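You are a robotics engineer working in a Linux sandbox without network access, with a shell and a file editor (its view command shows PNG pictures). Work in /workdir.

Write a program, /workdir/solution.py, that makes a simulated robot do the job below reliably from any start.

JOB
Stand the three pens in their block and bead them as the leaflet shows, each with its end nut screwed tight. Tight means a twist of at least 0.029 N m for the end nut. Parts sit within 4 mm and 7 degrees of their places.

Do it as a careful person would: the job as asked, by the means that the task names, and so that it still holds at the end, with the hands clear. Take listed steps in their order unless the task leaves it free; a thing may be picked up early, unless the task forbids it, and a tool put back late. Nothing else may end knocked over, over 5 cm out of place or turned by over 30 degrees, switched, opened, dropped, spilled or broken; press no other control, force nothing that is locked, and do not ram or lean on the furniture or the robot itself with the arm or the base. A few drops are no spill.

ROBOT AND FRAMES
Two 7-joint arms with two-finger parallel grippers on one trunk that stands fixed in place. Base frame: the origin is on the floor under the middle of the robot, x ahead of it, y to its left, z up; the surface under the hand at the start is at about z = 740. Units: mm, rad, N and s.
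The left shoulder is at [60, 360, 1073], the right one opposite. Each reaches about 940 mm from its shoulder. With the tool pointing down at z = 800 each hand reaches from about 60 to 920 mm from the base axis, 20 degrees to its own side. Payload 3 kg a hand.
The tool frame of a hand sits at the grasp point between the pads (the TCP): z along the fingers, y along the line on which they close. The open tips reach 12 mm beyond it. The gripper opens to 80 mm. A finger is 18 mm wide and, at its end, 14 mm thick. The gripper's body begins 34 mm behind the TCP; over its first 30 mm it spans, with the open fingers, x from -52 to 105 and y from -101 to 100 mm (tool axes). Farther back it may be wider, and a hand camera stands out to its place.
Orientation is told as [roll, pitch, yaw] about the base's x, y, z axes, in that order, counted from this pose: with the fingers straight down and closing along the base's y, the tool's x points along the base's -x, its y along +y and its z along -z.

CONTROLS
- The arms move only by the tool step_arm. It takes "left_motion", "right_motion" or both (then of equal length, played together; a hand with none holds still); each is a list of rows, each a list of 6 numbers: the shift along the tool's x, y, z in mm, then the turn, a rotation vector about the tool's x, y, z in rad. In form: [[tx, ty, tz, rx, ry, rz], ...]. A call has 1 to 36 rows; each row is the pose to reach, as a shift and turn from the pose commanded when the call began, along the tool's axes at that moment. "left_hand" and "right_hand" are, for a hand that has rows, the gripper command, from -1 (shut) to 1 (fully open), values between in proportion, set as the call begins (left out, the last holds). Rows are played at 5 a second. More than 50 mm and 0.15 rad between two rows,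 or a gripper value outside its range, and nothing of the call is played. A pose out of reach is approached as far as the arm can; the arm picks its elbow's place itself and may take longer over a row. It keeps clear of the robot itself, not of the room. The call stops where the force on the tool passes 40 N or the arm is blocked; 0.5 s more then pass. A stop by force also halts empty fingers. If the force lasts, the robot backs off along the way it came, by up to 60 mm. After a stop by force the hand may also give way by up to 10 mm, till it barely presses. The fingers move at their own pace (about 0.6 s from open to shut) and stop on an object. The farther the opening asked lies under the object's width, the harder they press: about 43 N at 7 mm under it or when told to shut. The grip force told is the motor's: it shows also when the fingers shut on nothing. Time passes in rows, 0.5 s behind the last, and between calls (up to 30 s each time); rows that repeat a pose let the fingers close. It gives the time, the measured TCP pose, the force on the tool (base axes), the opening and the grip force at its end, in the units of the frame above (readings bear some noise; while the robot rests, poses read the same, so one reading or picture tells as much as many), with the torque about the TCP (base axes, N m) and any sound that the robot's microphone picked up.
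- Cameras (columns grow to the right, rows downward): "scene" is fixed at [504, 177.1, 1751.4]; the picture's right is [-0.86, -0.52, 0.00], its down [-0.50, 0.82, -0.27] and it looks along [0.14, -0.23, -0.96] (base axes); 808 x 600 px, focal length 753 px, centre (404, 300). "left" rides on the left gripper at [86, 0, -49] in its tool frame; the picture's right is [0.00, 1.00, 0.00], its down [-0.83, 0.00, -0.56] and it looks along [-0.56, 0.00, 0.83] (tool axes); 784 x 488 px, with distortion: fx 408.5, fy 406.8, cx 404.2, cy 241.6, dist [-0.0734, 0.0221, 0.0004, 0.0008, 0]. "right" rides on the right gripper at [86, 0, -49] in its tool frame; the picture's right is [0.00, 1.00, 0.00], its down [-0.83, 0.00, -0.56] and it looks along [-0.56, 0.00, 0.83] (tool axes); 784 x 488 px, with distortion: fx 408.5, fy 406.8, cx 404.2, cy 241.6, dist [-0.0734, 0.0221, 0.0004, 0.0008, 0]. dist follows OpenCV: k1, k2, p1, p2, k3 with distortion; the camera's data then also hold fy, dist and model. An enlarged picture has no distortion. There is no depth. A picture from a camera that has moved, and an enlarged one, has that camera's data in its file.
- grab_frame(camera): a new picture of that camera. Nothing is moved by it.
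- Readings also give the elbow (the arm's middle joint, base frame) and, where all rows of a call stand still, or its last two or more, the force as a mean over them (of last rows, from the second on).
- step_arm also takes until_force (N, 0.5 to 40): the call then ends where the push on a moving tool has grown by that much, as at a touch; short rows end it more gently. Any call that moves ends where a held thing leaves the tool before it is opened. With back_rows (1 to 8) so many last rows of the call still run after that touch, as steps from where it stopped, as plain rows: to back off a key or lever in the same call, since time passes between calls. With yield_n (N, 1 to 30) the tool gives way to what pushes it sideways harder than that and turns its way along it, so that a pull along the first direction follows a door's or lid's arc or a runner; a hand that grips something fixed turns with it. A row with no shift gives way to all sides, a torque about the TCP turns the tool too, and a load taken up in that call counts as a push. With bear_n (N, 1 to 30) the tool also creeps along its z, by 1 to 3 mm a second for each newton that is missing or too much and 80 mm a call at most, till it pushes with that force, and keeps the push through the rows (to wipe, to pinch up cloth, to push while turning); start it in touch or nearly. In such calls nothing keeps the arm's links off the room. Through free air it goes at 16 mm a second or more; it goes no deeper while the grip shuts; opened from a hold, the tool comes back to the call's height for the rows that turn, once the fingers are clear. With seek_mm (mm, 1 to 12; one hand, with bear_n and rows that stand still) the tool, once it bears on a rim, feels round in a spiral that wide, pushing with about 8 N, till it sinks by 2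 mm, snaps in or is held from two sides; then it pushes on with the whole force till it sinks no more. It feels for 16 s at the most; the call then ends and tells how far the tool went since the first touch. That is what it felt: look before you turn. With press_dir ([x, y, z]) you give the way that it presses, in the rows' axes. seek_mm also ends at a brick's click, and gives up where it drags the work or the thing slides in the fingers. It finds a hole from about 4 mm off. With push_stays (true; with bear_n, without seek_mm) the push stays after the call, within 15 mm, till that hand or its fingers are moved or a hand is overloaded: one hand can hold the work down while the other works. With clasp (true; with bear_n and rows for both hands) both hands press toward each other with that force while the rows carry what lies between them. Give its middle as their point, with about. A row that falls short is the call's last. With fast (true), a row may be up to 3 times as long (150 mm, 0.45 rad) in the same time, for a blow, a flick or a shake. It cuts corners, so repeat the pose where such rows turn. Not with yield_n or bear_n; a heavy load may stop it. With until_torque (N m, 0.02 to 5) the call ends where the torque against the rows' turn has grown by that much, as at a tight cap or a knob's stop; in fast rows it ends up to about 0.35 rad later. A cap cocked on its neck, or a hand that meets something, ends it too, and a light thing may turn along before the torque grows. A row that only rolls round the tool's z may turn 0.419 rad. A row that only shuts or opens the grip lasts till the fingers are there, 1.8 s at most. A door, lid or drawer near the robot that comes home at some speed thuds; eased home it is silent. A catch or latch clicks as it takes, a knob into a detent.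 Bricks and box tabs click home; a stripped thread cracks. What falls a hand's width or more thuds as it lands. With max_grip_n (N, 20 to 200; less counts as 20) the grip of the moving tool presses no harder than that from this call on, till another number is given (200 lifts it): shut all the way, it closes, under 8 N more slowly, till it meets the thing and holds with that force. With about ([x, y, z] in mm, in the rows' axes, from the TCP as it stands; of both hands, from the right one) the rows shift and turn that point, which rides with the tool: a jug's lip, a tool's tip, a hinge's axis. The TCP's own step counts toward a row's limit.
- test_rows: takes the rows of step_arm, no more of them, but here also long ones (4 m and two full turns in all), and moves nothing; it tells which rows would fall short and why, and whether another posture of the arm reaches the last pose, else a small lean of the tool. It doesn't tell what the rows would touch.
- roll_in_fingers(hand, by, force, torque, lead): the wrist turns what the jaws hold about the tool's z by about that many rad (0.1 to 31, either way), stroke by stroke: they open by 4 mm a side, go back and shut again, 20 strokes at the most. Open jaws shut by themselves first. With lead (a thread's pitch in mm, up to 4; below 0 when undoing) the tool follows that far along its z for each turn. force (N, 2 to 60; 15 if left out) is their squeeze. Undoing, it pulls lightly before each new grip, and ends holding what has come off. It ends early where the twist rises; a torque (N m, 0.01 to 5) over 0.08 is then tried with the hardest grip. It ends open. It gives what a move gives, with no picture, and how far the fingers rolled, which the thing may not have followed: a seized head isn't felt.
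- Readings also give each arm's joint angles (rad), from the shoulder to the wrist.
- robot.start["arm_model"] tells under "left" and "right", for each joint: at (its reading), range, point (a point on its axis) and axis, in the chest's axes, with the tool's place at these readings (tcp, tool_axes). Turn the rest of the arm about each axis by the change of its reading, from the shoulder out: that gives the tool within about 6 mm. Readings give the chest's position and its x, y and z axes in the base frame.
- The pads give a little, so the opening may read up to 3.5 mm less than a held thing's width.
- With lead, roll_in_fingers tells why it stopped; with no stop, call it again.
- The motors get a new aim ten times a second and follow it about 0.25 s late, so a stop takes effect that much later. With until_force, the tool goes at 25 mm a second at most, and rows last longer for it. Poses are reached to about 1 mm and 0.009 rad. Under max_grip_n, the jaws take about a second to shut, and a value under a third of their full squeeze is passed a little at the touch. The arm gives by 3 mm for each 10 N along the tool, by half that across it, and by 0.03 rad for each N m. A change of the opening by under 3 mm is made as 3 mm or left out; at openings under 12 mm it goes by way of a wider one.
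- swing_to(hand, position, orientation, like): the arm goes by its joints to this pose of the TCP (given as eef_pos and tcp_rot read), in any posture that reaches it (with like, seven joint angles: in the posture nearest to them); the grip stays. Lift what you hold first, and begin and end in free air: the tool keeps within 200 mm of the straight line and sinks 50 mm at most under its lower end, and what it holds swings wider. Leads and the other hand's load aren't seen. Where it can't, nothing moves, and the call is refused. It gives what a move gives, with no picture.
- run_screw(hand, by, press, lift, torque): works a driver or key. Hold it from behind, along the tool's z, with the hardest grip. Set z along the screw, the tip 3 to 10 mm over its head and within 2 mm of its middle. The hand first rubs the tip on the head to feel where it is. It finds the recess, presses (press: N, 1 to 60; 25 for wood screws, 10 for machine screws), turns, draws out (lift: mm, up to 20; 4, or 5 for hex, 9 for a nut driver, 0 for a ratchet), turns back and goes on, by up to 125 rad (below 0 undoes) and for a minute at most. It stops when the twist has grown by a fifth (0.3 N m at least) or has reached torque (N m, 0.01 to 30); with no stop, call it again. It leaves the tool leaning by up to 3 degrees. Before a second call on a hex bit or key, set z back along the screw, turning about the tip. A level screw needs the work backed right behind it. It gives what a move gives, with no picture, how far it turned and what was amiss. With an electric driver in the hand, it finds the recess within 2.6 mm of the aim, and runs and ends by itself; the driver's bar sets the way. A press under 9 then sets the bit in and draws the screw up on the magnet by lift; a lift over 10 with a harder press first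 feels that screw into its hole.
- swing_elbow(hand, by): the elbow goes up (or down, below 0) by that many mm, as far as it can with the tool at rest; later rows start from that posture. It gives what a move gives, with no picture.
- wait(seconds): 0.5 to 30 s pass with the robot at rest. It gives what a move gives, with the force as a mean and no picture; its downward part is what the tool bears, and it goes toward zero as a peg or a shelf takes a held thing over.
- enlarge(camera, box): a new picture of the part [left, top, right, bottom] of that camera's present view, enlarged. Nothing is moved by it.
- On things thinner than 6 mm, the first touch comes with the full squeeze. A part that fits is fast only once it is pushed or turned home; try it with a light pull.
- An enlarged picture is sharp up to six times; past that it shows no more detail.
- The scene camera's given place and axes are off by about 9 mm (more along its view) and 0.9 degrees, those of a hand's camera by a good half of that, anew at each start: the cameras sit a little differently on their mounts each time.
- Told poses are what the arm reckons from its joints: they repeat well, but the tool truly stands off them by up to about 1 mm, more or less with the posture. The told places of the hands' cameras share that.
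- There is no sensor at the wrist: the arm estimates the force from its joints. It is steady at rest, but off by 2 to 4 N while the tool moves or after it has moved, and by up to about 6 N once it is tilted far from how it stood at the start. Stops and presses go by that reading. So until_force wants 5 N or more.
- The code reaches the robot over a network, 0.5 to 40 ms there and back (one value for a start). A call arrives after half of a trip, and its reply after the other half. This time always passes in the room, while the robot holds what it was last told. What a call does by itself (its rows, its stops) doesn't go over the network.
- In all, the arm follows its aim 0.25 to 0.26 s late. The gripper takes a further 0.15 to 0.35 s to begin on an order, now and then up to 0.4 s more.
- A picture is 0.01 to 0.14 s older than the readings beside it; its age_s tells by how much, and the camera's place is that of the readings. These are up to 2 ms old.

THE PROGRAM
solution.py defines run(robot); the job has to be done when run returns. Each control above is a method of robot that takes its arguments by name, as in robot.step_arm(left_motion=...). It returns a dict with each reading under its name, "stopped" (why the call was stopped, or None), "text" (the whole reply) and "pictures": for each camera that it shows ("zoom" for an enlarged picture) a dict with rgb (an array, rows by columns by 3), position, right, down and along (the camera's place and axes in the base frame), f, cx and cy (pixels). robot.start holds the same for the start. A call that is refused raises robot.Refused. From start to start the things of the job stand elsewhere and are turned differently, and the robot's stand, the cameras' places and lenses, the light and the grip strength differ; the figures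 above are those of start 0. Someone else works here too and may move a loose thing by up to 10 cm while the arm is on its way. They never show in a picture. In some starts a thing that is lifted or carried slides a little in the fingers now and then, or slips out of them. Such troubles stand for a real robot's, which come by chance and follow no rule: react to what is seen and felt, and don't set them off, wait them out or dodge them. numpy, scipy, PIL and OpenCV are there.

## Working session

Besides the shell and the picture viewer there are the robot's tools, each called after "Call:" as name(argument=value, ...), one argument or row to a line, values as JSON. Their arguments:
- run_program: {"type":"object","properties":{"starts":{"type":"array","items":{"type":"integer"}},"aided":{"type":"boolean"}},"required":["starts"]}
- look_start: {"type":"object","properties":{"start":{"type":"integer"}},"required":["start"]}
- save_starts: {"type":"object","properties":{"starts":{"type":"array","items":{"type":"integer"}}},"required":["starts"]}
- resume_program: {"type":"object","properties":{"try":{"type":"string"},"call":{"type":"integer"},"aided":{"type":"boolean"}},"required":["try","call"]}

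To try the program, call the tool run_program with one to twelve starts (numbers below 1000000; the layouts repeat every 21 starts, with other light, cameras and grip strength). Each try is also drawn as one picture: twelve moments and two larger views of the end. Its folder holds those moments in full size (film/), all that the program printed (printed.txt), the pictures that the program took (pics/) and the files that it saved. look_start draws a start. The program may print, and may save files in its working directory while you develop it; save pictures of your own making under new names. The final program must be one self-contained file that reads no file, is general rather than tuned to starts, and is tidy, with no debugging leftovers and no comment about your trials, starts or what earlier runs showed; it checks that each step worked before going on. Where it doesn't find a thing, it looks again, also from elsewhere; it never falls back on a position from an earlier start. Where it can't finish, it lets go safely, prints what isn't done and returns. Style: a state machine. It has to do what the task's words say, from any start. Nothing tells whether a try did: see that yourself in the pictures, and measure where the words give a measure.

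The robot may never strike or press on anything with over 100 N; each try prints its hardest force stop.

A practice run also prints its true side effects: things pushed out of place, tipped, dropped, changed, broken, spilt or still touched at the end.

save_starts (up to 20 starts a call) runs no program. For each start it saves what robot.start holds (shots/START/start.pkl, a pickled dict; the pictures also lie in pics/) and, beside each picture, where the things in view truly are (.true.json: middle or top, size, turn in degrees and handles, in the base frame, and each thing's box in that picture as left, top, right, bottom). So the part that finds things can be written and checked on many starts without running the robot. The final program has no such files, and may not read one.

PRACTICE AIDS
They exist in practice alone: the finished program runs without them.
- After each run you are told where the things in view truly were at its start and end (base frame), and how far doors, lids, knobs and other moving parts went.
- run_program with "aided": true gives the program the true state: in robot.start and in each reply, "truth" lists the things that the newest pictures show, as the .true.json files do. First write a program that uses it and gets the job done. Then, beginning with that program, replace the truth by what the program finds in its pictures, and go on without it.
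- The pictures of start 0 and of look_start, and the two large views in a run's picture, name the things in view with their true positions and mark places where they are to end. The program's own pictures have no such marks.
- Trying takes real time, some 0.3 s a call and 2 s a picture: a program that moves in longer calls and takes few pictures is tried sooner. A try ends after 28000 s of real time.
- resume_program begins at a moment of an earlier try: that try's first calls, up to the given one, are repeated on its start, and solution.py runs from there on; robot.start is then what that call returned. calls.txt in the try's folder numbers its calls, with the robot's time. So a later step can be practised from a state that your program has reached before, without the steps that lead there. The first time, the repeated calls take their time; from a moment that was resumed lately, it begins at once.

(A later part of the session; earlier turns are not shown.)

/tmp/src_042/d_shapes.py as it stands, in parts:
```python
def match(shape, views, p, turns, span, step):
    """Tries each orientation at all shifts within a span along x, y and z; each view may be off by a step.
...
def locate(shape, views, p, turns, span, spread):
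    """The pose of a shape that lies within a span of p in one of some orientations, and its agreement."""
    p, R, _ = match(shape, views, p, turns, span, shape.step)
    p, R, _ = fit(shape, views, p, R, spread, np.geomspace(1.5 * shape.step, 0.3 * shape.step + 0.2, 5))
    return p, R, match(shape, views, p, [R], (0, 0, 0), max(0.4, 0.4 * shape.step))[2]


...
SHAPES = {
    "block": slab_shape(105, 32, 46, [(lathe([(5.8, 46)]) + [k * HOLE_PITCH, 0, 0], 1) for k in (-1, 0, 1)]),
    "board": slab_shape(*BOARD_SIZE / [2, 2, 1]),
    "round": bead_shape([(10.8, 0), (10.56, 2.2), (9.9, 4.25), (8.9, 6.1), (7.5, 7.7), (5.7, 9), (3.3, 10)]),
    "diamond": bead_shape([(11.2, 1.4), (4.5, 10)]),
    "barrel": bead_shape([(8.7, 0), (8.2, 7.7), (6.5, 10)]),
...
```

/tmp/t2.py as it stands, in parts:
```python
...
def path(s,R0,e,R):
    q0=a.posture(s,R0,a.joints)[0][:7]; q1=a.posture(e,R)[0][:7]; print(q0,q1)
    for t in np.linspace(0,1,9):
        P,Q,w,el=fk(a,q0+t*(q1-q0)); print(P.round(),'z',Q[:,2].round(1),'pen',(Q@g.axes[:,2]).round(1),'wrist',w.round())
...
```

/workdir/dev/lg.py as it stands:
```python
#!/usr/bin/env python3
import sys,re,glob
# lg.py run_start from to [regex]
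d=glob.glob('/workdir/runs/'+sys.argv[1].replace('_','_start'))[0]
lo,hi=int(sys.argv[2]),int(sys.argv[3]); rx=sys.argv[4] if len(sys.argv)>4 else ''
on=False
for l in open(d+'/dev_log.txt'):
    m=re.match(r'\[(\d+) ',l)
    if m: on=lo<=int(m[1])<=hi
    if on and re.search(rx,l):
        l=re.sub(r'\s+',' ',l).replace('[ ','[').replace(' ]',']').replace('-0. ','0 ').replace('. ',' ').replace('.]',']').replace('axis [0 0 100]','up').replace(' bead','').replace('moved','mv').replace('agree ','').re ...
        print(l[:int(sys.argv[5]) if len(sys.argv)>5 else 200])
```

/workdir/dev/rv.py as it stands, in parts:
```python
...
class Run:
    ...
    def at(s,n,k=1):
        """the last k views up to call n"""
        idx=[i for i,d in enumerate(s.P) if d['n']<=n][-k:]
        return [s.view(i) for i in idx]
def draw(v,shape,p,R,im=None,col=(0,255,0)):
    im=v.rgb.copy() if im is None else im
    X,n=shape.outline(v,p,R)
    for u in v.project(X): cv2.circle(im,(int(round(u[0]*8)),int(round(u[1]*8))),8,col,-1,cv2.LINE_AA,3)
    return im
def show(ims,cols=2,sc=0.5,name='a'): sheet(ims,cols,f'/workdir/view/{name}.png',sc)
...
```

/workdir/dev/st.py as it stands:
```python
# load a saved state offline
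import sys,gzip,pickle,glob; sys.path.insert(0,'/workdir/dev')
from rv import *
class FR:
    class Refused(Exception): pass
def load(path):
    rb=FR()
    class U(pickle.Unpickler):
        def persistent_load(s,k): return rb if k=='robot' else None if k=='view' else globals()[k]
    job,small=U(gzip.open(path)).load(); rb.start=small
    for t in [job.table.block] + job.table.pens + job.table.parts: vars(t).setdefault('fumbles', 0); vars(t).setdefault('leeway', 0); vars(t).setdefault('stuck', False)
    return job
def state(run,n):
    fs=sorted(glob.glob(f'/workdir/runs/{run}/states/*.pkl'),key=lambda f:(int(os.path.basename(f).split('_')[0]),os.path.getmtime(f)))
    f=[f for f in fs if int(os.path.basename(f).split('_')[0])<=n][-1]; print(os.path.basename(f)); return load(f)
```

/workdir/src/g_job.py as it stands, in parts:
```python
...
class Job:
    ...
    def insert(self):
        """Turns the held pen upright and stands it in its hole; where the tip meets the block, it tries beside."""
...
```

Call:
run_program(
  starts=[63,64,66,71,73,74,79,81,82,86,89,99],
  aided=true,
)

```text
start 63: the program ran to its end; ended at 1609 s after 1060 calls; force stops 0; side effects: none; picture: runs/042_start63/film.png
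truly, at the start (base frame, mm): pen block middle [709.0, 71.0, 763.0], turned 20.0 degrees; pink pen middle [728.0, 247.0, 759.0], turned -84.0 degrees; white round bead middle [741.0, -403.0, 750.0], turned 113.0 degrees; red diamond bead middle [597.0, -187.0, 750.0], turned -127.0 degrees; yellow round bead middle [657.0, -129.0, 750.0], turned 132.0 degrees; teal pen middle [734.0, 196.0, 759.0], turned -84.0 degrees; blue barrel bead middle [642.0, -338.0, 750.0], turned -41.0 degrees; white diamond bead middle [592.0, -61.0, 750.0], turned 68.0 degrees; green round bead middle [720.0, -40.0, 750.0], turned 43.0 degrees; black pen middle [723.0, 296.0, 759.0], turned -84.0 degrees; orange round bead middle [913.0, -250.0, 750.0], turned -35.0 degrees; purple barrel bead middle [770.0, -60.0, 750.0], turned -160.0 degrees; pink diamond bead middle [625.0, -282.0, 750.0], turned 180.0 degrees; end nut middle [787.0, -275.0, 756.0], turned -95.0 degrees; end nut middle [791.0, -227.0, 756.0], turned -95.0 degrees; end nut middle [834.0, -341.0, 754.0], turned 91.0 degrees
truly, at the end (base frame, mm): pen block middle [659.0, 26.0, 763.0], turned 106.0 degrees; pink pen middle [678.0, -42.0, 822.0], turned -81.0 degrees; white round bead middle [741.0, -403.0, 750.0], turned 113.0 degrees; red diamond bead middle [597.0, -187.0, 750.0], turned -127.0 degrees; yellow round bead middle [657.0, -129.0, 750.0], turned 132.0 degrees; teal pen middle [659.0, 25.0, 822.0], turned -64.0 degrees; blue barrel bead middle [642.0, -338.0, 750.0], turned -41.0 degrees; white diamond bead middle [592.0, -61.0, 750.0], turned 68.0 degrees; green round bead middle [665.0, -179.0, 750.0], turned 43.0 degrees; black pen middle [748.0, 261.0, 751.0], turned 62.0 degrees; orange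 round bead middle [913.0, -250.0, 750.0], turned -35.0 degrees; purple barrel bead middle [770.0, -60.0, 750.0], turned -160.0 degrees; pink diamond bead middle [625.0, -282.0, 750.0], turned 180.0 degrees; end nut middle [787.0, -275.0, 756.0], turned -95.0 degrees; end nut middle [791.0, -227.0, 756.0], turned -95.0 degrees; end nut middle [687.0, -378.0, 748.0], turned -152.0 degrees
The pink pen stands.
The teal pen stands.
Setback in insert: the block is not where it was
Setback in insert: the block is not where it was
Setback in insert: the block is not where it was
Setback in insert: the block is not where it was
Setback in recover: the left arm did not get to [705. 291. 935.]: stopped in row 4 (left hand): the held thing left the tool; the commanded pose is now the measured one
Setback in fetch: the fingers did not get hold of the black pen
Setback in fetch: the fingers did not get hold of the black pen
Setback in fetch: the fingers did not get hold of the black pen
Setback in fetch: the fingers did not get hold of the black pen
Setback in fetch: the fingers did not get hold of the black pen
Setback in fetch: the fingers did not get hold of the black pen
Setback in fetch: the fingers did not get hold of the black pen
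Setback in fetch: the fingers did not get hold of the black pen
Not done: the pink pen lacks its white round bead, red diamond bead, yellow round bead, steel nut; the teal pen lacks its blue barrel bead, white diamond bead, green round bead, steel nut; the black pen does not stand

start 64: the program ran to its end; ended at 2280 s after 1481 calls; force stops 0; side effects: none; picture: runs/042_start64/film.png
truly, at the start (base frame, mm): pen block middle [734.0, 130.0, 763.0], turned -179.0 degrees; pink pen middle [665.0, 296.0, 759.0], turned -89.0 degrees; white round bead middle [620.0, -401.0, 750.0], turned 119.0 degrees; red diamond bead middle [711.0, -132.0, 758.0], turned -160.0 degrees; yellow round bead middle [785.0, -16.0, 750.0], turned 64.0 degrees; teal pen middle [666.0, 245.0, 759.0], turned -89.0 degrees; blue barrel bead middle [599.0, -266.0, 759.0], turned -86.0 degrees; white diamond bead middle [651.0, 46.0, 750.0], turned 147.0 degrees; green round bead middle [806.0, -68.0, 750.0], turned 139.0 degrees; black pen middle [663.0, 346.0, 759.0], turned -89.0 degrees; orange round bead middle [837.0, -380.0, 750.0], turned -174.0 degrees; purple barrel bead middle [828.0, -136.0, 750.0], turned 33.0 degrees; pink diamond bead middle [605.0, -220.0, 758.0], turned -103.0 degrees; end nut middle [654.0, -231.0, 756.0], turned -103.0 degrees; end nut middle [693.0, -197.0, 754.0], turned -130.0 degrees; end nut middle [692.0, -290.0, 756.0], turned -103.0 degrees
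truly, at the end (base frame, mm): pen block middle [660.0, 38.0, 763.0], turned 97.0 degrees; pink pen middle [671.0, -31.0, 822.0], turned -90.0 degrees; white round bead middle [620.0, -401.0, 750.0], turned 119.0 degrees; red diamond bead middle [694.0, -125.0, 758.0], turned -155.0 degrees; yellow round bead middle [746.0, -79.0, 750.0], turned 64.0 degrees; teal pen middle [660.0, 38.0, 822.0], turned -90.0 degrees; blue barrel bead middle [666.0, -380.0, 750.0], turned 73.0 degrees; white diamond bead middle [785.0, 220.0, 750.0], turned -2.0 degrees; green round bead middle [806.0, -68.0, 750.0], turned 139.0 degrees; black pen middle [654.0, 344.0, 756.0], turned -89.0 degrees; orange round bead middle [837.0, -380.0, 750.0], turned -174.0 degrees; purple barrel bead middle [828.0, -136.0, 750.0], turned 33.0 degrees; pink diamond bead middle [591.0, -221.0, 758.0], turned -97.0 degrees; end nut middle [641.0, -229.0, 756.0], turned -98.0 degrees; end nut middle [765.0, -257.0, 748.0], turned -96.0 degrees; end nut middle [683.0, -283.0, 756.0], turned -98.0 degrees
Setback in fetch: the steel nut is not where it was
The pink pen stands.
The teal pen stands.
Setback in insert: the block is not where it was
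Setback in insert: the block is not where it was
Setback in insert: the block is not where it was
Setback in insert: the block is not where it was
Setback in insert: the block is not where it was
Setback in insert: the block is not where it was
Setback in insert: the block is not where it was
Setback in insert: the block is not where it was
Setback in insert: the block is not where it was
Setback in insert: the block is not where it was
Setback in insert: the block is not where it was
Setback in insert: the block is not where it was
Not done: the pink pen lacks its white round bead, red diamond bead, yellow round bead, steel nut; the teal pen lacks its blue barrel bead, white diamond bead, green round bead, steel nut; the black pen does not stand

start 66: the program ran to its end; ended at 1798 s after 1208 calls; force stops 0; side effects: none; picture: runs/042_start66/film.png
truly, at the start (base frame, mm): pen block middle [747.0, 192.0, 763.0], turned 1.0 degrees; pink pen middle [848.0, 367.0, 759.0], turned -105.0 degrees; white round bead middle [600.0, -300.0, 750.0], turned 164.0 degrees; red diamond bead middle [849.0, 96.0, 750.0], turned 42.0 degrees; yellow round bead middle [789.0, 118.0, 750.0], turned -93.0 degrees; teal pen middle [835.0, 317.0, 759.0], turned -105.0 degrees; blue barrel bead middle [747.0, -288.0, 750.0], turned -35.0 degrees; white diamond bead middle [719.0, 82.0, 750.0], turned 144.0 degrees; green round bead middle [663.0, 34.0, 750.0], turned 23.0 degrees; black pen middle [861.0, 415.0, 759.0], turned -105.0 degrees; orange round bead middle [811.0, -273.0, 750.0], turned -52.0 degrees; purple barrel bead middle [835.0, 263.0, 750.0], turned 16.0 degrees; pink diamond bead middle [689.0, -148.0, 758.0], turned -85.0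 degrees; end nut middle [739.0, -144.0, 756.0], turned -85.0 degrees; end nut middle [735.0, -96.0, 756.0], turned -85.0 degrees; end nut middle [762.0, -249.0, 746.0], turned -82.0 degrees
truly, at the end (base frame, mm): pen block middle [612.0, 1.0, 763.0], turned -83.0 degrees; pink pen middle [605.0, 69.0, 822.0], turned -96.0 degrees; white round bead middle [606.0, 69.0, 840.0], turned -167.0 degrees; red diamond bead middle [606.0, 69.0, 860.0], turned 21.0 degrees; yellow round bead middle [607.0, 68.0, 880.0], turned -116.0 degrees; teal pen middle [610.0, 1.0, 822.0], turned -28.0 degrees; blue barrel bead middle [610.0, 1.0, 840.0], turned -9.0 degrees; white diamond bead middle [609.0, 1.0, 860.0], turned 117.0 degrees; green round bead middle [609.0, 1.0, 880.0], turned 130.0 degrees; black pen middle [623.0, -69.0, 822.0], turned -96.0 degrees; orange round bead middle [624.0, -70.0, 840.0], turned -25.0 degrees; purple barrel bead middle [624.0, -70.0, 860.0], turned -99.0 degrees; pink diamond bead middle [625.0, -70.0, 880.0], turned 165.0 degrees; end nut middle [608.0, 1.0, 898.0], turned -108.0 degrees; end nut middle [607.0, 68.0, 898.0], turned -164.0 degrees; end nut middle [625.0, -70.0, 898.0], turned -107.0 degrees
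The black pen stands.
Setback in insert: the left arm did not get to [660. 440. 870.]: stopped in row 1 (left hand): the held thing left the tool; the commanded pose is now the measured one
Setback in fetch: the fingers did not get hold of the teal pen
Setback in lift: the left arm did not get to [719. 501. 785.]: stopped in row 4 (left hand): the held thing left the tool; the commanded pose is now the measured one
The teal pen stands.
The pink pen stands.
Setback in lift: the white round bead does not sit well in the fingers
The white round bead is on the pink pen.
The blue barrel bead is on the teal pen.
The orange round bead is on the black pen.
The red diamond bead is on the pink pen.
The white diamond bead is on the teal pen.
The purple barrel bead is on the black pen.
The yellow round bead is on the pink pen.
The green round bead is on the teal pen.
The pink diamond bead is on the black pen.
The steel nut is on the pink pen.
The steel nut is on the teal pen.
The steel nut is on the black pen.
The nut on the black pen is tight.
The nut on the teal pen is tight.
The nut on the pink pen is tight.
The three pens are beaded and their nuts are tight.

start 71: the program ran to its end; ended at 1460 s after 993 calls; force stops 0; side effects: none; picture: runs/042_start71/film.png
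truly, at the start (base frame, mm): pen block middle [604.0, 134.0, 763.0], turned -87.0 degrees; pink pen middle [723.0, 443.0, 759.0], turned -97.0 degrees; white round bead middle [704.0, -245.0, 750.0], turned 24.0 degrees; red diamond bead middle [775.0, 85.0, 750.0], turned 83.0 degrees; yellow round bead middle [788.0, 143.0, 750.0], turned 9.0 degrees; teal pen middle [717.0, 392.0, 759.0], turned -97.0 degrees; blue barrel bead middle [724.0, -231.0, 750.0], turned -117.0 degrees; white diamond bead middle [739.0, -36.0, 758.0], turned 17.0 degrees; green round bead middle [770.0, 333.0, 750.0], turned -127.0 degrees; black pen middle [728.0, 492.0, 759.0], turned -97.0 degrees; orange round bead middle [649.0, -232.0, 750.0], turned 95.0 degrees; purple barrel bead middle [705.0, 178.0, 750.0], turned 51.0 degrees; pink diamond bead middle [689.0, -125.0, 758.0], turned 0.0 degrees; end nut middle [730.0, -119.0, 756.0], turned -90.0 degrees; end nut middle [730.0, -71.0, 756.0], turned -90.0 degrees; end nut middle [795.0, -168.0, 754.0], turned -121.0 degrees
truly, at the end (base frame, mm): pen block middle [623.0, 27.0, 763.0], turned -98.0 degrees; pink pen middle [633.0, 95.0, 822.0], turned -109.0 degrees; white round bead middle [633.0, 95.0, 840.0], turned 28.0 degrees; red diamond bead middle [632.0, 95.0, 860.0], turned -155.0 degrees; yellow round bead middle [633.0, 94.0, 880.0], turned -20.0 degrees; teal pen middle [623.0, 26.0, 822.0], turned -87.0 degrees; blue barrel bead middle [623.0, 26.0, 840.0], turned -123.0 degrees; white diamond bead middle [623.0, 26.0, 860.0], turned -50.0 degrees; green round bead middle [623.0, 26.0, 880.0], turned -154.0 degrees; black pen middle [613.0, -43.0, 822.0], turned -109.0 degrees; orange round bead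 middle [613.0, -43.0, 840.0], turned 91.0 degrees; purple barrel bead middle [613.0, -44.0, 860.0], turned 130.0 degrees; pink diamond bead middle [613.0, -44.0, 880.0], turned -140.0 degrees; end nut middle [623.0, 26.0, 898.0], turned -96.0 degrees; end nut middle [633.0, 94.0, 898.0], turned 167.0 degrees; end nut middle [613.0, -44.0, 898.0], turned 9.0 degrees
Setback in fetch: the steel nut is not where it was
The black pen stands.
The teal pen stands.
The pink pen stands.
The white round bead is on the pink pen.
The blue barrel bead is on the teal pen.
The orange round bead is on the black pen.
The red diamond bead is on the pink pen.
The white diamond bead is on the teal pen.
The purple barrel bead is on the black pen.
The yellow round bead is on the pink pen.
The green round bead is on the teal pen.
The pink diamond bead is on the black pen.
The steel nut is on the pink pen.
The steel nut is on the teal pen.
The steel nut is on the black pen.
The nut on the black pen is tight.
The nut on the teal pen is tight.
The nut on the pink pen is tight.
The three pens are beaded and their nuts are tight.

start 73: the program ran to its end; ended at 1517 s after 1025 calls; force stops 0; side effects: none; picture: runs/042_start73/film.png
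truly, at the start (base frame, mm): pen block middle [703.0, 148.0, 763.0], turned -1.0 degrees; pink pen middle [721.0, 377.0, 759.0], turned -81.0 degrees; white round bead middle [608.0, -182.0, 750.0], turned -77.0 degrees; red diamond bead middle [598.0, 60.0, 750.0], turned 143.0 degrees; yellow round bead middle [694.0, 75.0, 750.0], turned -117.0 degrees; teal pen middle [730.0, 327.0, 759.0], turned -81.0 degrees; blue barrel bead middle [817.0, -204.0, 758.0], turned -86.0 degrees; white diamond bead middle [716.0, -21.0, 758.0], turned 35.0 degrees; green round bead middle [742.0, 250.0, 750.0], turned 14.0 degrees; black pen middle [713.0, 426.0, 759.0], turned -81.0 degrees; orange round bead middle [736.0, -308.0, 750.0], turned 74.0 degrees; purple barrel bead middle [815.0, 45.0, 750.0], turned -117.0 degrees; pink diamond bead middle [621.0, -103.0, 750.0], turned -77.0 degrees; end nut middle [742.0, -136.0, 756.0], turned -89.0 degrees; end nut middle [740.0, -88.0, 756.0], turned -89.0 degrees; end nut middle [843.0, -178.0, 747.0], turned 85.0 degrees
truly, at the end (base frame, mm): pen block middle [613.0, 49.0, 763.0], turned -82.0 degrees; pink pen middle [604.0, 117.0, 822.0], turned -94.0 degrees; white round bead middle [604.0, 118.0, 840.0], turned -38.0 degrees; red diamond bead middle [604.0, 117.0, 860.0], turned 59.0 degrees; yellow round bead middle [604.0, 117.0, 880.0], turned 23.0 degrees; teal pen middle [614.0, 48.0, 822.0], turned -93.0 degrees; blue barrel bead middle [614.0, 47.0, 840.0], turned -46.0 degrees; white diamond bead middle [615.0, 47.0, 860.0], turned -109.0 degrees; green round bead middle [615.0, 47.0, 880.0], turned 29.0 degrees; black pen middle [624.0, -21.0, 822.0], turned -96.0 degrees; orange round bead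 middle [624.0, -21.0, 840.0], turned 92.0 degrees; purple barrel bead middle [624.0, -21.0, 860.0], turned -69.0 degrees; pink diamond bead middle [624.0, -21.0, 880.0], turned -130.0 degrees; end nut middle [615.0, 47.0, 898.0], turned -79.0 degrees; end nut middle [604.0, 117.0, 898.0], turned -90.0 degrees; end nut middle [624.0, -21.0, 898.0], turned 88.0 degrees
The black pen stands.
The teal pen stands.
The pink pen stands.
The white round bead is on the pink pen.
The blue barrel bead is on the teal pen.
The orange round bead is on the black pen.
The red diamond bead is on the pink pen.
The white diamond bead is on the teal pen.
The purple barrel bead is on the black pen.
The yellow round bead is on the pink pen.
The green round bead is on the teal pen.
The pink diamond bead is on the black pen.
The steel nut is on the pink pen.
The steel nut is on the teal pen.
The steel nut is on the black pen.
The nut on the black pen is tight.
The nut on the teal pen is tight.
The nut on the pink pen is tight.
The three pens are beaded and their nuts are tight.

start 74: the program ran to its end; ended at 1516 s after 1014 calls; force stops 0; side effects: none; picture: runs/042_start74/film.png
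truly, at the start (base frame, mm): pen block middle [640.0, 16.0, 763.0], turned -112.0 degrees; pink pen middle [831.0, 250.0, 759.0], turned -120.0 degrees; white round bead middle [664.0, -304.0, 750.0], turned -23.0 degrees; red diamond bead middle [746.0, -20.0, 750.0], turned -65.0 degrees; yellow round bead middle [756.0, 83.0, 750.0], turned -108.0 degrees; teal pen middle [805.0, 206.0, 759.0], turned -120.0 degrees; blue barrel bead middle [638.0, -419.0, 750.0], turned 54.0 degrees; white diamond bead middle [859.0, -95.0, 750.0], turned 121.0 degrees; green round bead middle [805.0, -37.0, 750.0], turned -97.0 degrees; black pen middle [856.0, 293.0, 759.0], turned -120.0 degrees; orange round bead middle [616.0, -335.0, 750.0], turned -42.0 degrees; purple barrel bead middle [739.0, -151.0, 758.0], turned 38.0 degrees; pink diamond bead middle [747.0, -270.0, 758.0], turned -96.0 degrees; end nut middle [797.0, -275.0, 756.0], turned -96.0 degrees; end nut middle [802.0, -227.0, 756.0], turned -96.0 degrees; end nut middle [842.0, -328.0, 756.0], turned -96.0 degrees
truly, at the end (base frame, mm): pen block middle [651.0, 24.0, 763.0], turned -83.0 degrees; pink pen middle [643.0, 93.0, 822.0], turned -94.0 degrees; white round bead middle [643.0, 92.0, 840.0], turned 4.0 degrees; red diamond bead middle [642.0, 92.0, 860.0], turned 169.0 degrees; yellow round bead middle [642.0, 92.0, 880.0], turned 46.0 degrees; teal pen middle [652.0, 24.0, 822.0], turned -97.0 degrees; blue barrel bead middle [652.0, 24.0, 840.0], turned 82.0 degrees; white diamond bead middle [652.0, 24.0, 860.0], turned 64.0 degrees; green round bead middle [652.0, 23.0, 880.0], turned 145.0 degrees; black pen middle [661.0, -46.0, 822.0], turned -93.0 degrees; orange round bead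 middle [661.0, -46.0, 840.0], turned -16.0 degrees; purple barrel bead middle [662.0, -46.0, 860.0], turned -25.0 degrees; pink diamond bead middle [662.0, -46.0, 880.0], turned -79.0 degrees; end nut middle [642.0, 91.0, 898.0], turned -92.0 degrees; end nut middle [662.0, -46.0, 898.0], turned -74.0 degrees; end nut middle [652.0, 23.0, 898.0], turned -63.0 degrees
Setback in set_down: the left arm did not get to [648.  26. 821.]: stopped in row 4 (left hand): the held thing left the tool; the commanded pose is now the measured one
The black pen stands.
The teal pen stands.
The pink pen stands.
Setback in thread: the white round bead does not go onto the rod
The white round bead is on the pink pen.
The blue barrel bead is on the teal pen.
The orange round bead is on the black pen.
The red diamond bead is on the pink pen.
The white diamond bead is on the teal pen.
The purple barrel bead is on the black pen.
The yellow round bead is on the pink pen.
The green round bead is on the teal pen.
The pink diamond bead is on the black pen.
The steel nut is on the pink pen.
The steel nut is on the teal pen.
The steel nut is on the black pen.
The nut on the black pen is tight.
The nut on the teal pen is tight.
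The nut on the pink pen is tight.
The three pens are beaded and their nuts are tight.

start 79: the program ran to its end; ended at 1298 s after 875 calls; force stops 0; side effects: none; picture: runs/042_start79/film.png
truly, at the start (base frame, mm): pen block middle [655.0, 93.0, 763.0], turned 83.0 degrees; pink pen middle [839.0, 296.0, 759.0], turned -117.0 degrees; white round bead middle [698.0, -264.0, 758.0], turned 58.0 degrees; red diamond bead middle [731.0, 12.0, 750.0], turned -133.0 degrees; yellow round bead middle [795.0, 29.0, 750.0], turned 72.0 degrees; teal pen middle [816.0, 251.0, 759.0], turned -117.0 degrees; blue barrel bead middle [812.0, -328.0, 750.0], turned 35.0 degrees; white diamond bead middle [691.0, -72.0, 750.0], turned 26.0 degrees; green round bead middle [642.0, -104.0, 750.0], turned -50.0 degrees; black pen middle [861.0, 341.0, 759.0], turned -117.0 degrees; orange round bead middle [871.0, -278.0, 750.0], turned -44.0 degrees; purple barrel bead middle [743.0, 71.0, 750.0], turned -170.0 degrees; pink diamond bead middle [602.0, -223.0, 750.0], turned -168.0 degrees; end nut middle [730.0, -219.0, 756.0], turned -90.0 degrees; end nut middle [730.0, -171.0, 756.0], turned -90.0 degrees; end nut middle [780.0, -267.0, 756.0], turned -90.0 degrees
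truly, at the end (base frame, mm): pen block middle [636.0, 50.0, 763.0], turned 82.0 degrees; pink pen middle [626.0, -21.0, 822.0], turned -109.0 degrees; white round bead middle [626.0, -22.0, 840.0], turned 90.0 degrees; red diamond bead middle [626.0, -23.0, 860.0], turned -3.0 degrees; yellow round bead middle [625.0, -23.0, 880.0], turned 126.0 degrees; teal pen middle [637.0, 49.0, 822.0], turned -87.0 degrees; blue barrel bead middle [636.0, 49.0, 840.0], turned 102.0 degrees; white diamond bead middle [637.0, 48.0, 860.0], turned -56.0 degrees; green round bead middle [637.0, 49.0, 880.0], turned -162.0 degrees; black pen middle [645.0, 118.0, 822.0], turned -110.0 degrees; orange round bead middle [645.0, 118.0, 840.0], turned -61.0 degrees; purple barrel bead middle [645.0, 117.0, 860.0], turned -29.0 degrees; pink diamond bead middle [644.0, 117.0, 880.0], turned -145.0 degrees; end nut middle [625.0, -24.0, 898.0], turned -101.0 degrees; end nut middle [644.0, 117.0, 898.0], turned -59.0 degrees; end nut middle [638.0, 49.0, 898.0], turned -47.0 degrees
The pink pen stands.
The teal pen stands.
The black pen stands.
The white round bead is on the pink pen.
The blue barrel bead is on the teal pen.
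The orange round bead is on the black pen.
The red diamond bead is on the pink pen.
The white diamond bead is on the teal pen.
The purple barrel bead is on the black pen.
The yellow round bead is on the pink pen.
The green round bead is on the teal pen.
The pink diamond bead is on the black pen.
The steel nut is on the pink pen.
The steel nut is on the teal pen.
The steel nut is on the black pen.
The nut on the pink pen is tight.
The nut on the teal pen is tight.
The nut on the black pen is tight.
The three pens are beaded and their nuts are tight.

start 81: the program ran to its end; ended at 1507 s after 999 calls; force stops 0; side effects: none; picture: runs/042_start81/film.png
truly, at the start (base frame, mm): pen block middle [727.0, 195.0, 763.0], turned -86.0 degrees; pink pen middle [751.0, 451.0, 759.0], turned -82.0 degrees; white round bead middle [663.0, -157.0, 758.0], turned 34.0 degrees; red diamond bead middle [835.0, 25.0, 750.0], turned 168.0 degrees; yellow round bead middle [606.0, 128.0, 750.0], turned 106.0 degrees; teal pen middle [758.0, 400.0, 759.0], turned -82.0 degrees; blue barrel bead middle [785.0, -266.0, 750.0], turned 146.0 degrees; white diamond bead middle [769.0, 49.0, 750.0], turned 11.0 degrees; green round bead middle [857.0, 120.0, 750.0], turned -79.0 degrees; black pen middle [744.0, 501.0, 759.0], turned -82.0 degrees; orange round bead middle [845.0, -129.0, 750.0], turned -80.0 degrees; purple barrel bead middle [816.0, 101.0, 750.0], turned 78.0 degrees; pink diamond bead middle [614.0, -107.0, 750.0], turned -78.0 degrees; end nut middle [730.0, -119.0, 756.0], turned -90.0 degrees; end nut middle [730.0, -71.0, 756.0], turned -90.0 degrees; end nut middle [797.0, -165.0, 754.0], turned -28.0 degrees
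truly, at the end (base frame, mm): pen block middle [625.0, 52.0, 763.0], turned -97.0 degrees; pink pen middle [633.0, 121.0, 822.0], turned -88.0 degrees; white round bead middle [632.0, 121.0, 840.0], turned 93.0 degrees; red diamond bead middle [632.0, 121.0, 860.0], turned 41.0 degrees; yellow round bead middle [632.0, 121.0, 880.0], turned 130.0 degrees; teal pen middle [625.0, 51.0, 822.0], turned -88.0 degrees; blue barrel bead middle [625.0, 51.0, 840.0], turned -173.0 degrees; white diamond bead middle [625.0, 50.0, 860.0], turned 148.0 degrees; green round bead middle [625.0, 50.0, 880.0], turned -89.0 degrees; black pen middle [614.0, -17.0, 822.0], turned -110.0 degrees; orange round bead middle [613.0, -17.0, 840.0], turned -108.0 degrees; purple barrel bead middle [613.0, -16.0, 860.0], turned 0.0 degrees; pink diamond bead middle [612.0, -16.0, 880.0], turned -94.0 degrees; end nut middle [625.0, 50.0, 898.0], turned -93.0 degrees; end nut middle [632.0, 120.0, 898.0], turned -107.0 degrees; end nut middle [611.0, -16.0, 898.0], turned -63.0 degrees
Setback in fetch: the fingers did not get hold of the pen block
The black pen stands.
The teal pen stands.
The pink pen stands.
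The white round bead is on the pink pen.
The blue barrel bead is on the teal pen.
The orange round bead is on the black pen.
The red diamond bead is on the pink pen.
The white diamond bead is on the teal pen.
The purple barrel bead is on the black pen.
The yellow round bead is on the pink pen.
The green round bead is on the teal pen.
The pink diamond bead is on the black pen.
The steel nut is on the pink pen.
The steel nut is on the teal pen.
The steel nut is on the black pen.
The nut on the black pen is tight.
The nut on the teal pen is tight.
The nut on the pink pen is tight.
The three pens are beaded and their nuts are tight.

start 82: the program ran to its end; ended at 1431 s after 983 calls; force stops 0; side effects: none; picture: runs/042_start82/film.png
truly, at the start (base frame, mm): pen block middle [719.0, 156.0, 763.0], turned -163.0 degrees; pink pen middle [759.0, 332.0, 759.0], turned -99.0 degrees; white round bead middle [604.0, -259.0, 750.0], turned 109.0 degrees; red diamond bead middle [784.0, 57.0, 750.0], turned -130.0 degrees; yellow round bead middle [784.0, -148.0, 758.0], turned 3.0 degrees; teal pen middle [751.0, 281.0, 759.0], turned -99.0 degrees; blue barrel bead middle [839.0, -322.0, 750.0], turned 147.0 degrees; white diamond bead middle [641.0, 20.0, 750.0], turned 61.0 degrees; green round bead middle [714.0, -6.0, 750.0], turned 78.0 degrees; black pen middle [767.0, 381.0, 759.0], turned -99.0 degrees; orange round bead middle [878.0, -153.0, 750.0], turned 134.0 degrees; purple barrel bead middle [765.0, -55.0, 750.0], turned 6.0 degrees; pink diamond bead middle [582.0, -195.0, 750.0], turned 148.0 degrees; end nut middle [730.0, -219.0, 756.0], turned -90.0 degrees; end nut middle [730.0, -171.0, 756.0], turned -90.0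 degrees; end nut middle [780.0, -267.0, 756.0], turned -90.0 degrees
truly, at the end (base frame, mm): pen block middle [624.0, 26.0, 763.0], turned -82.0 degrees; pink pen middle [614.0, 94.0, 822.0], turned -93.0 degrees; red diamond bead middle [613.0, 94.0, 860.0], turned -155.0 degrees; yellow round bead middle [784.0, -148.0, 758.0], turned 3.0 degrees; teal pen middle [624.0, 25.0, 822.0], turned -90.0 degrees; blue barrel bead middle [624.0, 26.0, 840.0], turned -178.0 degrees; white diamond bead middle [624.0, 25.0, 860.0], turned -74.0 degrees; green round bead middle [714.0, -6.0, 750.0], turned 78.0 degrees; black pen middle [633.0, -44.0, 822.0], turned -88.0 degrees; orange round bead middle [634.0, -44.0, 840.0], turned -63.0 degrees; purple barrel bead middle [862.0, -45.0, 750.0], turned 4.0 degrees; pink diamond bead middle [582.0, -195.0, 750.0], turned 148.0 degrees; end nut middle [730.0, -219.0, 756.0], turned -90.0 degrees; end nut middle [730.0, -171.0, 756.0], turned -90.0 degrees; end nut middle [780.0, -267.0, 756.0], turned -90.0 degrees; pen rest middle [732.0, 337.0, 749.0], turned -9.0 degrees
The black pen stands.
The teal pen stands.
The pink pen stands.
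The white round bead is on the pink pen.
The blue barrel bead is on the teal pen.
The orange round bead is on the black pen.
The red diamond bead is on the pink pen.
The white diamond bead is on the teal pen.
Setback in fetch: the purple barrel bead is not where it was
Setback in choose: there is no way to take hold of the next thing
Setback in choose: there is no way to take hold of the next thing
Setback in choose: there is no way to take hold of the next thing
Setback in choose: there is no way to take hold of the next thing
Setback in choose: there is no way to take hold of the next thing
Setback in choose: there is no way to take hold of the next thing
Setback in choose: there is no way to take hold of the next thing
Setback in choose: there is no way to take hold of the next thing
Setback in choose: there is no way to take hold of the next thing
Setback in choose: there is no way to take hold of the next thing
Setback in choose: there is no way to take hold of the next thing
Setback in choose: there is no way to take hold of the next thing
Not done: the pink pen lacks its yellow round bead, steel nut; the teal pen lacks its green round bead, steel nut; the black pen lacks its purple barrel bead, pink diamond bead, steel nut

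start 86: the program ran to its end; ended at 1507 s after 1034 calls; force stops 0; side effects: none; picture: runs/042_start86/film.png
truly, at the start (base frame, mm): pen block middle [740.0, 60.0, 763.0], turned -90.0 degrees; pink pen middle [716.0, 352.0, 759.0], turned -85.0 degrees; white round bead middle [616.0, -182.0, 750.0], turned -64.0 degrees; red diamond bead middle [640.0, -121.0, 750.0], turned -36.0 degrees; yellow round bead middle [842.0, -4.0, 750.0], turned -24.0 degrees; teal pen middle [720.0, 301.0, 759.0], turned -85.0 degrees; blue barrel bead middle [787.0, -376.0, 750.0], turned -138.0 degrees; white diamond bead middle [827.0, -75.0, 750.0], turned 94.0 degrees; green round bead middle [660.0, -35.0, 750.0], turned 77.0 degrees; black pen middle [712.0, 401.0, 759.0], turned -85.0 degrees; orange round bead middle [832.0, -399.0, 750.0], turned 154.0 degrees; purple barrel bead middle [601.0, -21.0, 750.0], turned -171.0 degrees; pink diamond bead middle [706.0, -240.0, 758.0], turned -88.0 degrees; end nut middle [756.0, -238.0, 756.0], turned -88.0 degrees; end nut middle [754.0, -190.0, 756.0], turned -88.0 degrees; end nut middle [800.0, -270.0, 754.0], turned -89.0 degrees
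truly, at the end (base frame, mm): pen block middle [683.0, 40.0, 763.0], turned -82.0 degrees; pink pen middle [673.0, 109.0, 822.0], turned -93.0 degrees; white round bead middle [673.0, 109.0, 840.0], turned -63.0 degrees; red diamond bead middle [673.0, 109.0, 860.0], turned -40.0 degrees; yellow round bead middle [882.0, 45.0, 750.0], turned -26.0 degrees; teal pen middle [683.0, 40.0, 822.0], turned -89.0 degrees; blue barrel bead middle [683.0, 40.0, 840.0], turned -106.0 degrees; white diamond bead middle [683.0, 40.0, 860.0], turned 18.0 degrees; green round bead middle [625.0, -239.0, 750.0], turned 77.0 degrees; black pen middle [692.0, -30.0, 822.0], turned -88.0 degrees; orange round bead middle [693.0, -31.0, 840.0], turned -179.0 degrees; purple barrel bead middle [693.0, -31.0, 860.0], turned -171.0 degrees; pink diamond bead middle [706.0, -240.0, 758.0], turned -88.0 degrees; end nut middle [756.0, -238.0, 756.0], turned -88.0 degrees; end nut middle [754.0, -190.0, 756.0], turned -88.0 degrees; end nut middle [727.0, -356.0, 748.0], turned -132.0 degrees
Setback in fetch: the yellow round bead is not where it was
The black pen stands.
The teal pen stands.
The pink pen stands.
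The white round bead is on the pink pen.
The blue barrel bead is on the teal pen.
The orange round bead is on the black pen.
The red diamond bead is on the pink pen.
The white diamond bead is on the teal pen.
The purple barrel bead is on the black pen.
Setback in choose: there is no way to take hold of the next thing
Setback in choose: there is no way to take hold of the next thing
Setback in choose: there is no way to take hold of the next thing
Setback in choose: there is no way to take hold of the next thing
Setback in choose: there is no way to take hold of the next thing
Setback in choose: there is no way to take hold of the next thing
Setback in choose: there is no way to take hold of the next thing
Setback in choose: there is no way to take hold of the next thing
Setback in choose: there is no way to take hold of the next thing
Setback in choose: there is no way to take hold of the next thing
Setback in choose: there is no way to take hold of the next thing
Setback in choose: there is no way to take hold of the next thing
Not done: the pink pen lacks its yellow round bead, steel nut; the teal pen lacks its green round bead, steel nut; the black pen lacks its pink diamond bead, steel nut

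start 89: the program ran to its end; ended at 1435 s after 938 calls; force stops 0; side effects: none; picture: runs/042_start89/film.png
truly, at the start (base frame, mm): pen block middle [723.0, -42.0, 763.0], turned 176.0 degrees; pink pen middle [692.0, 288.0, 759.0], turned -101.0 degrees; white round bead middle [589.0, -339.0, 750.0], turned 76.0 degrees; red diamond bead middle [843.0, 64.0, 750.0], turned 0.0 degrees; yellow round bead middle [597.0, 89.0, 750.0], turned 91.0 degrees; teal pen middle [682.0, 238.0, 759.0], turned -101.0 degrees; blue barrel bead middle [753.0, -395.0, 750.0], turned 32.0 degrees; white diamond bead middle [799.0, 100.0, 750.0], turned -137.0 degrees; green round bead middle [727.0, 157.0, 750.0], turned 131.0 degrees; black pen middle [701.0, 337.0, 759.0], turned -101.0 degrees; orange round bead middle [846.0, -366.0, 750.0], turned 128.0 degrees; purple barrel bead middle [650.0, -113.0, 750.0], turned 30.0 degrees; pink diamond bead middle [588.0, -137.0, 750.0], turned -72.0 degrees; end nut middle [730.0, -269.0, 756.0], turned -90.0 degrees; end nut middle [753.0, -209.0, 754.0], turned -3.0 degrees; end nut middle [780.0, -317.0, 756.0], turned -90.0 degrees
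truly, at the end (base frame, mm): pen block middle [647.0, 51.0, 763.0], turned 97.0 degrees; pink pen middle [657.0, -19.0, 822.0], turned -95.0 degrees; white round bead middle [658.0, -20.0, 840.0], turned 104.0 degrees; red diamond bead middle [658.0, -20.0, 860.0], turned 133.0 degrees; yellow round bead middle [658.0, -20.0, 880.0], turned 178.0 degrees; teal pen middle [648.0, 50.0, 822.0], turned -92.0 degrees; blue barrel bead middle [649.0, 49.0, 840.0], turned 64.0 degrees; white diamond bead middle [649.0, 49.0, 860.0], turned -96.0 degrees; green round bead middle [649.0, 49.0, 880.0], turned -106.0 degrees; black pen middle [640.0, 119.0, 822.0], turned -93.0 degrees; orange round bead middle [640.0, 119.0, 840.0], turned 166.0 degrees; purple barrel bead middle [641.0, 118.0, 860.0], turned -21.0 degrees; pink diamond bead middle [641.0, 118.0, 880.0], turned -62.0 degrees; end nut middle [641.0, 118.0, 898.0], turned -59.0 degrees; end nut middle [659.0, -20.0, 898.0], turned -169.0 degrees; end nut middle [649.0, 48.0, 898.0], turned -59.0 degrees
The pink pen stands.
The teal pen stands.
The black pen stands.
The white round bead is on the pink pen.
The blue barrel bead is on the teal pen.
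The orange round bead is on the black pen.
The red diamond bead is on the pink pen.
The white diamond bead is on the teal pen.
The purple barrel bead is on the black pen.
The yellow round bead is on the pink pen.
The green round bead is on the teal pen.
The pink diamond bead is on the black pen.
The steel nut is on the pink pen.
The steel nut is on the teal pen.
The steel nut is on the black pen.
The nut on the pink pen is tight.
The nut on the teal pen is tight.
The nut on the black pen is tight.
The three pens are beaded and their nuts are tight.

start 99: the program ran to its end; ended at 1576 s after 1049 calls; force stops 0; side effects: none; picture: runs/042_start99/film.png
truly, at the start (base frame, mm): pen block middle [766.0, 177.0, 763.0], turned -2.0 degrees; pink pen middle [733.0, 356.0, 759.0], turned -94.0 degrees; white round bead middle [705.0, -211.0, 758.0], turned -77.0 degrees; red diamond bead middle [612.0, -12.0, 750.0], turned -128.0 degrees; yellow round bead middle [589.0, -120.0, 750.0], turned 29.0 degrees; teal pen middle [729.0, 305.0, 759.0], turned -94.0 degrees; blue barrel bead middle [617.0, -289.0, 750.0], turned 174.0 degrees; white diamond bead middle [813.0, 54.0, 750.0], turned 157.0 degrees; green round bead middle [685.0, 49.0, 750.0], turned 174.0 degrees; black pen middle [736.0, 406.0, 759.0], turned -94.0 degrees; orange round bead middle [724.0, -358.0, 750.0], turned 166.0 degrees; purple barrel bead middle [609.0, 148.0, 750.0], turned -34.0 degrees; pink diamond bead middle [621.0, -199.0, 750.0], turned -64.0 degrees; end nut middle [743.0, -217.0, 756.0], turned -90.0 degrees; end nut middle [750.0, -163.0, 754.0], turned -139.0 degrees; end nut middle [794.0, -265.0, 756.0], turned -90.0 degrees
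truly, at the end (base frame, mm): pen block middle [685.0, 38.0, 763.0], turned -82.0 degrees; pink pen middle [677.0, 108.0, 822.0], turned -92.0 degrees; white round bead middle [678.0, 108.0, 840.0], turned -59.0 degrees; red diamond bead middle [678.0, 108.0, 860.0], turned -107.0 degrees; yellow round bead middle [679.0, 108.0, 880.0], turned 35.0 degrees; teal pen middle [686.0, 38.0, 822.0], turned -74.0 degrees; blue barrel bead middle [687.0, 38.0, 840.0], turned -157.0 degrees; white diamond bead middle [687.0, 38.0, 860.0], turned -145.0 degrees; green round bead middle [687.0, 38.0, 880.0], turned 164.0 degrees; black pen middle [696.0, -32.0, 822.0], turned -94.0 degrees; orange round bead middle [697.0, -32.0, 840.0], turned -162.0 degrees; purple barrel bead middle [697.0, -33.0, 860.0], turned -40.0 degrees; pink diamond bead middle [697.0, -33.0, 880.0], turned -54.0 degrees; end nut middle [698.0, -33.0, 898.0], turned -72.0 degrees; end nut middle [679.0, 108.0, 898.0], turned -124.0 degrees; end nut middle [688.0, 38.0, 898.0], turned -54.0 degrees
Setback in fetch: the green round bead is not where it was
The black pen stands.
The teal pen stands.
The pink pen stands.
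The white round bead is on the pink pen.
The blue barrel bead is on the teal pen.
The orange round bead is on the black pen.
The red diamond bead is on the pink pen.
The white diamond bead is on the teal pen.
The purple barrel bead is on the black pen.
The yellow round bead is on the pink pen.
The green round bead is on the teal pen.
The pink diamond bead is on the black pen.
The steel nut is on the pink pen.
The steel nut is on the teal pen.
The steel nut is on the black pen.
The nut on the black pen is tight.
The nut on the teal pen is tight.
The nut on the pink pen is tight.
The three pens are beaded and their nuts are tight.
```

```bash
cd /workdir && grep -h -A0 "locate 1.*pen block" runs/042_start*/dev_log.txt | sed 's/  */ /g; s/axis.*agree//' | awk '{print}' | cut -c1-130 | head -60; python3 dev/lg.py 042_63 0 2000 'SETBACK' 90 | head -3;  python3 dev/lg.py 042_64 0 2000 'SETBACK' 90 | head -3
```

```text
[245 361s] locate 1 [709.5 70.9 763.9] moved [-0.5 0.8 0.1]  0.96 | pen block err [ 0.5 -0.1 0.9] tilt 0
--
[288 433s] locate 1 [659.4 25.8 763.6] moved [-1.2 0.2 0.3]  0.85 | pen block err [0.4 0.8 0.6] tilt 0
--
[323 481s] locate 1 [659. 25.3 763.8] moved [-0.5 -0.4 0.4]  0.81 | pen block err [-0. 0.3 0.8] tilt 0
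--
[357 526s] locate 1 [654.7 37.3 765. ] moved [-4.3 11.8 1.5]  0.55 | pen block err [-4.3 11.3 2. ] tilt 0
--
[438 646s] locate 1 [655.1 37.6 764.6] moved [-4.9 11.8 1.1]  0.53 | pen block err [-3.9 11.6 1.6] tilt 0
--
[517 759s] locate 1 [655.2 37.5 764.7] moved [-4.8 11.7 1.1]  0.51 | pen block err [-3.8 11.5 1.7] tilt 0
--
[595 875s] locate 1 [655.2 37. 764.9] moved [-5. 11.1 1.5]  0.52 | pen block err [-3.8 11. 1.9] tilt 0
--
[477 704s] locate 1 [733.1 129.5 763.8] moved [-0.1 0.2 -0.1]  0.98 | pen block err [-0.9 -0.5 0.8] tilt 0
--
[517 765s] locate 1 [660. 38.3 763.2] moved [-1.2 0.4 1.4]  0.90 | pen block err [-0. -0.7 0.2] tilt 0
--
[554 831s] locate 1 [659.7 37.1 764. ] moved [-0.6 -0.3 0.8]  0.82 | pen block err [-0.3 -0.9 1. ] tilt 0
--
[590 877s] locate 1 [658.7 48.8 764. ] moved [-1.3 12. 0.2]  0.45 | pen block err [-1.3 10.8 1. ] tilt 0
--
[672 1000s] locate 1 [659.5 48.5 762. ] moved [-0.9 11.3 -0.8]  0.46 | pen block err [-0.5 10.5 -1. ] tilt 0
--
[752 1118s] locate 1 [659.1 47.5 762.7] moved [-1.4 10.6 -0.2]  0.50 | pen block err [-0.9 9.5 -0.3] tilt 0
--
[831 1246s] locate 1 [658.5 49.3 763.9] moved [-1.9 12.3 0.8]  0.43 | pen block err [-1.5 11.3 0.9] tilt 0
--
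[910 1370s] locate 1 [660. 49.1 761.4] moved [-0.9 12. -0.9]  0.45 | pen block err [ 0. 11.1 -1.6] tilt 0
--
[988 1495s] locate 1 [659.3 46.7 763. ] moved [-1. 9.7 -0. ]  0.46 | pen block err [-0.7 8.7 0. ] tilt 0
--
[1068 1627s] locate 1 [657.8 48.3 764.7] moved [-2.4 11.2 1.6]  0.45 | pen block err [-2.2 10.3 1.7] tilt 0
--
[1148 1757s] locate 1 [659.5 48.4 762.5] moved [-0.7 11.4 -0.4]  0.47 | pen block err [-0.5 10.4 -0.5] tilt 0
--
[1229 1885s] locate 1 [658.6 48.2 763.7] moved [-1.9 11.2 0.9]  0.48 | pen block err [-1.4 10.2 0.7] tilt 0
--
[1309 2007s] locate 1 [659.5 47.6 762.4] moved [-1.3 10.5 -0.2]  0.48 | pen block err [-0.5 9.6 -0.6] tilt 0
--
[1390 2134s] locate 1 [658.9 48.4 763. ] moved [-1.4 11.4 -0.1]  0.46 | pen block err [-1.1 10.4 0. ] tilt 0
--
[1468 2257s] locate 1 [659. 47.4 763.1] moved [-1.4 10.5 0.1]  0.49 | pen block err [-1. 9.4 0.1] tilt 0
--
[263 384s] locate 1 [747.2 191.3 765.1] moved [-0.6 0. -0. ]  0.98 | pen block err [ 0.2 -0.7 2.1] tilt 0
--
[302 445s] locate 1 [611.6 1.3 763.2] moved [-0.7 0.4 -1.3]  0.84 | pen block err [-0.4 -0.7 0.2] tilt 0
--
[545 798s] locate 1 [610.7 -1. 764.7] moved [-1.2 -1.2 2.2]  0.85 | pen block err [-0.3 -1. 1.7] tilt 0
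--
[581 865s] locate 1 [611.1 -1.7 765.3] moved [-0.1 -0.3 0.8]  0.61 | pen block err [ 0.1 -1.7 2.3] tilt 0
--
[322 464s] locate 1 [603.3 134. 763. ] moved [-0.6 0.2 0. ]  0.92 | pen block err [-0.7 -0. 0. ] tilt 0
--
[362 521s] locate 1 [623.1 26.7 763.2] moved [-0.6 0.3 -0.2]  0.87 | pen block err [-0.9 -0.3 0.2] tilt 0
--
[398 566s] locate 1 [623.4 26.6 762.9] moved [-0.3 -0.2 -0. ]  0.85 | pen block err [-0.6 0.6 -0.1] tilt 0
--
[432 609s] locate 1 [622.9 26.8 763.2] moved [-0.6 -0. 0. ]  0.66 | pen block err [-1.1 -0.2 0.2] tilt 0
--
[357 526s] SETBACK the block is not where it was 
[438 646s] SETBACK the block is not where it was 
[517 759s] SETBACK the block is not where it was 
[370 549s] SETBACK the steel nut is not where it was 
[590 877s] SETBACK the block is not where it was 
[672 1000s] SETBACK the block is not where it was 
```

```bash
cd /workdir && cat > /tmp/v.py <<'E'
import sys; sys.path.insert(0,'/workdir/dev')
from st import *
ims=[]
for run,n in (('042_start63',357),('042_start64',590)):
    r=Run(run); v=r.at(n)[0]; b=state(run,n-2).table.block
    print(b.p, match(SHAPES['block'],[v],b.p,[b.R],(0,0,0),1.2)[2])
    p2,R2,g=locate(SHAPES['block'],[v],b.p,[b.R],(0,0,0),[2,2,1,0,0,0.02]); print(p2,g)
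    ims.append(draw(v,SHAPES['block'],b.p,b.R))
show(ims,2,0.9)
E
python3 /tmp/v.py
```

```text
348_insert.pkl
[659.07  25.55 740.37] 0.6297537575305348
[658.73  25.53 740.42] 0.6069456288512324
581_insert.pkl
[660.06  36.84 740.59] 0.5943787033493454
[660.24  36.52 740.77] 0.6022269098382247
```

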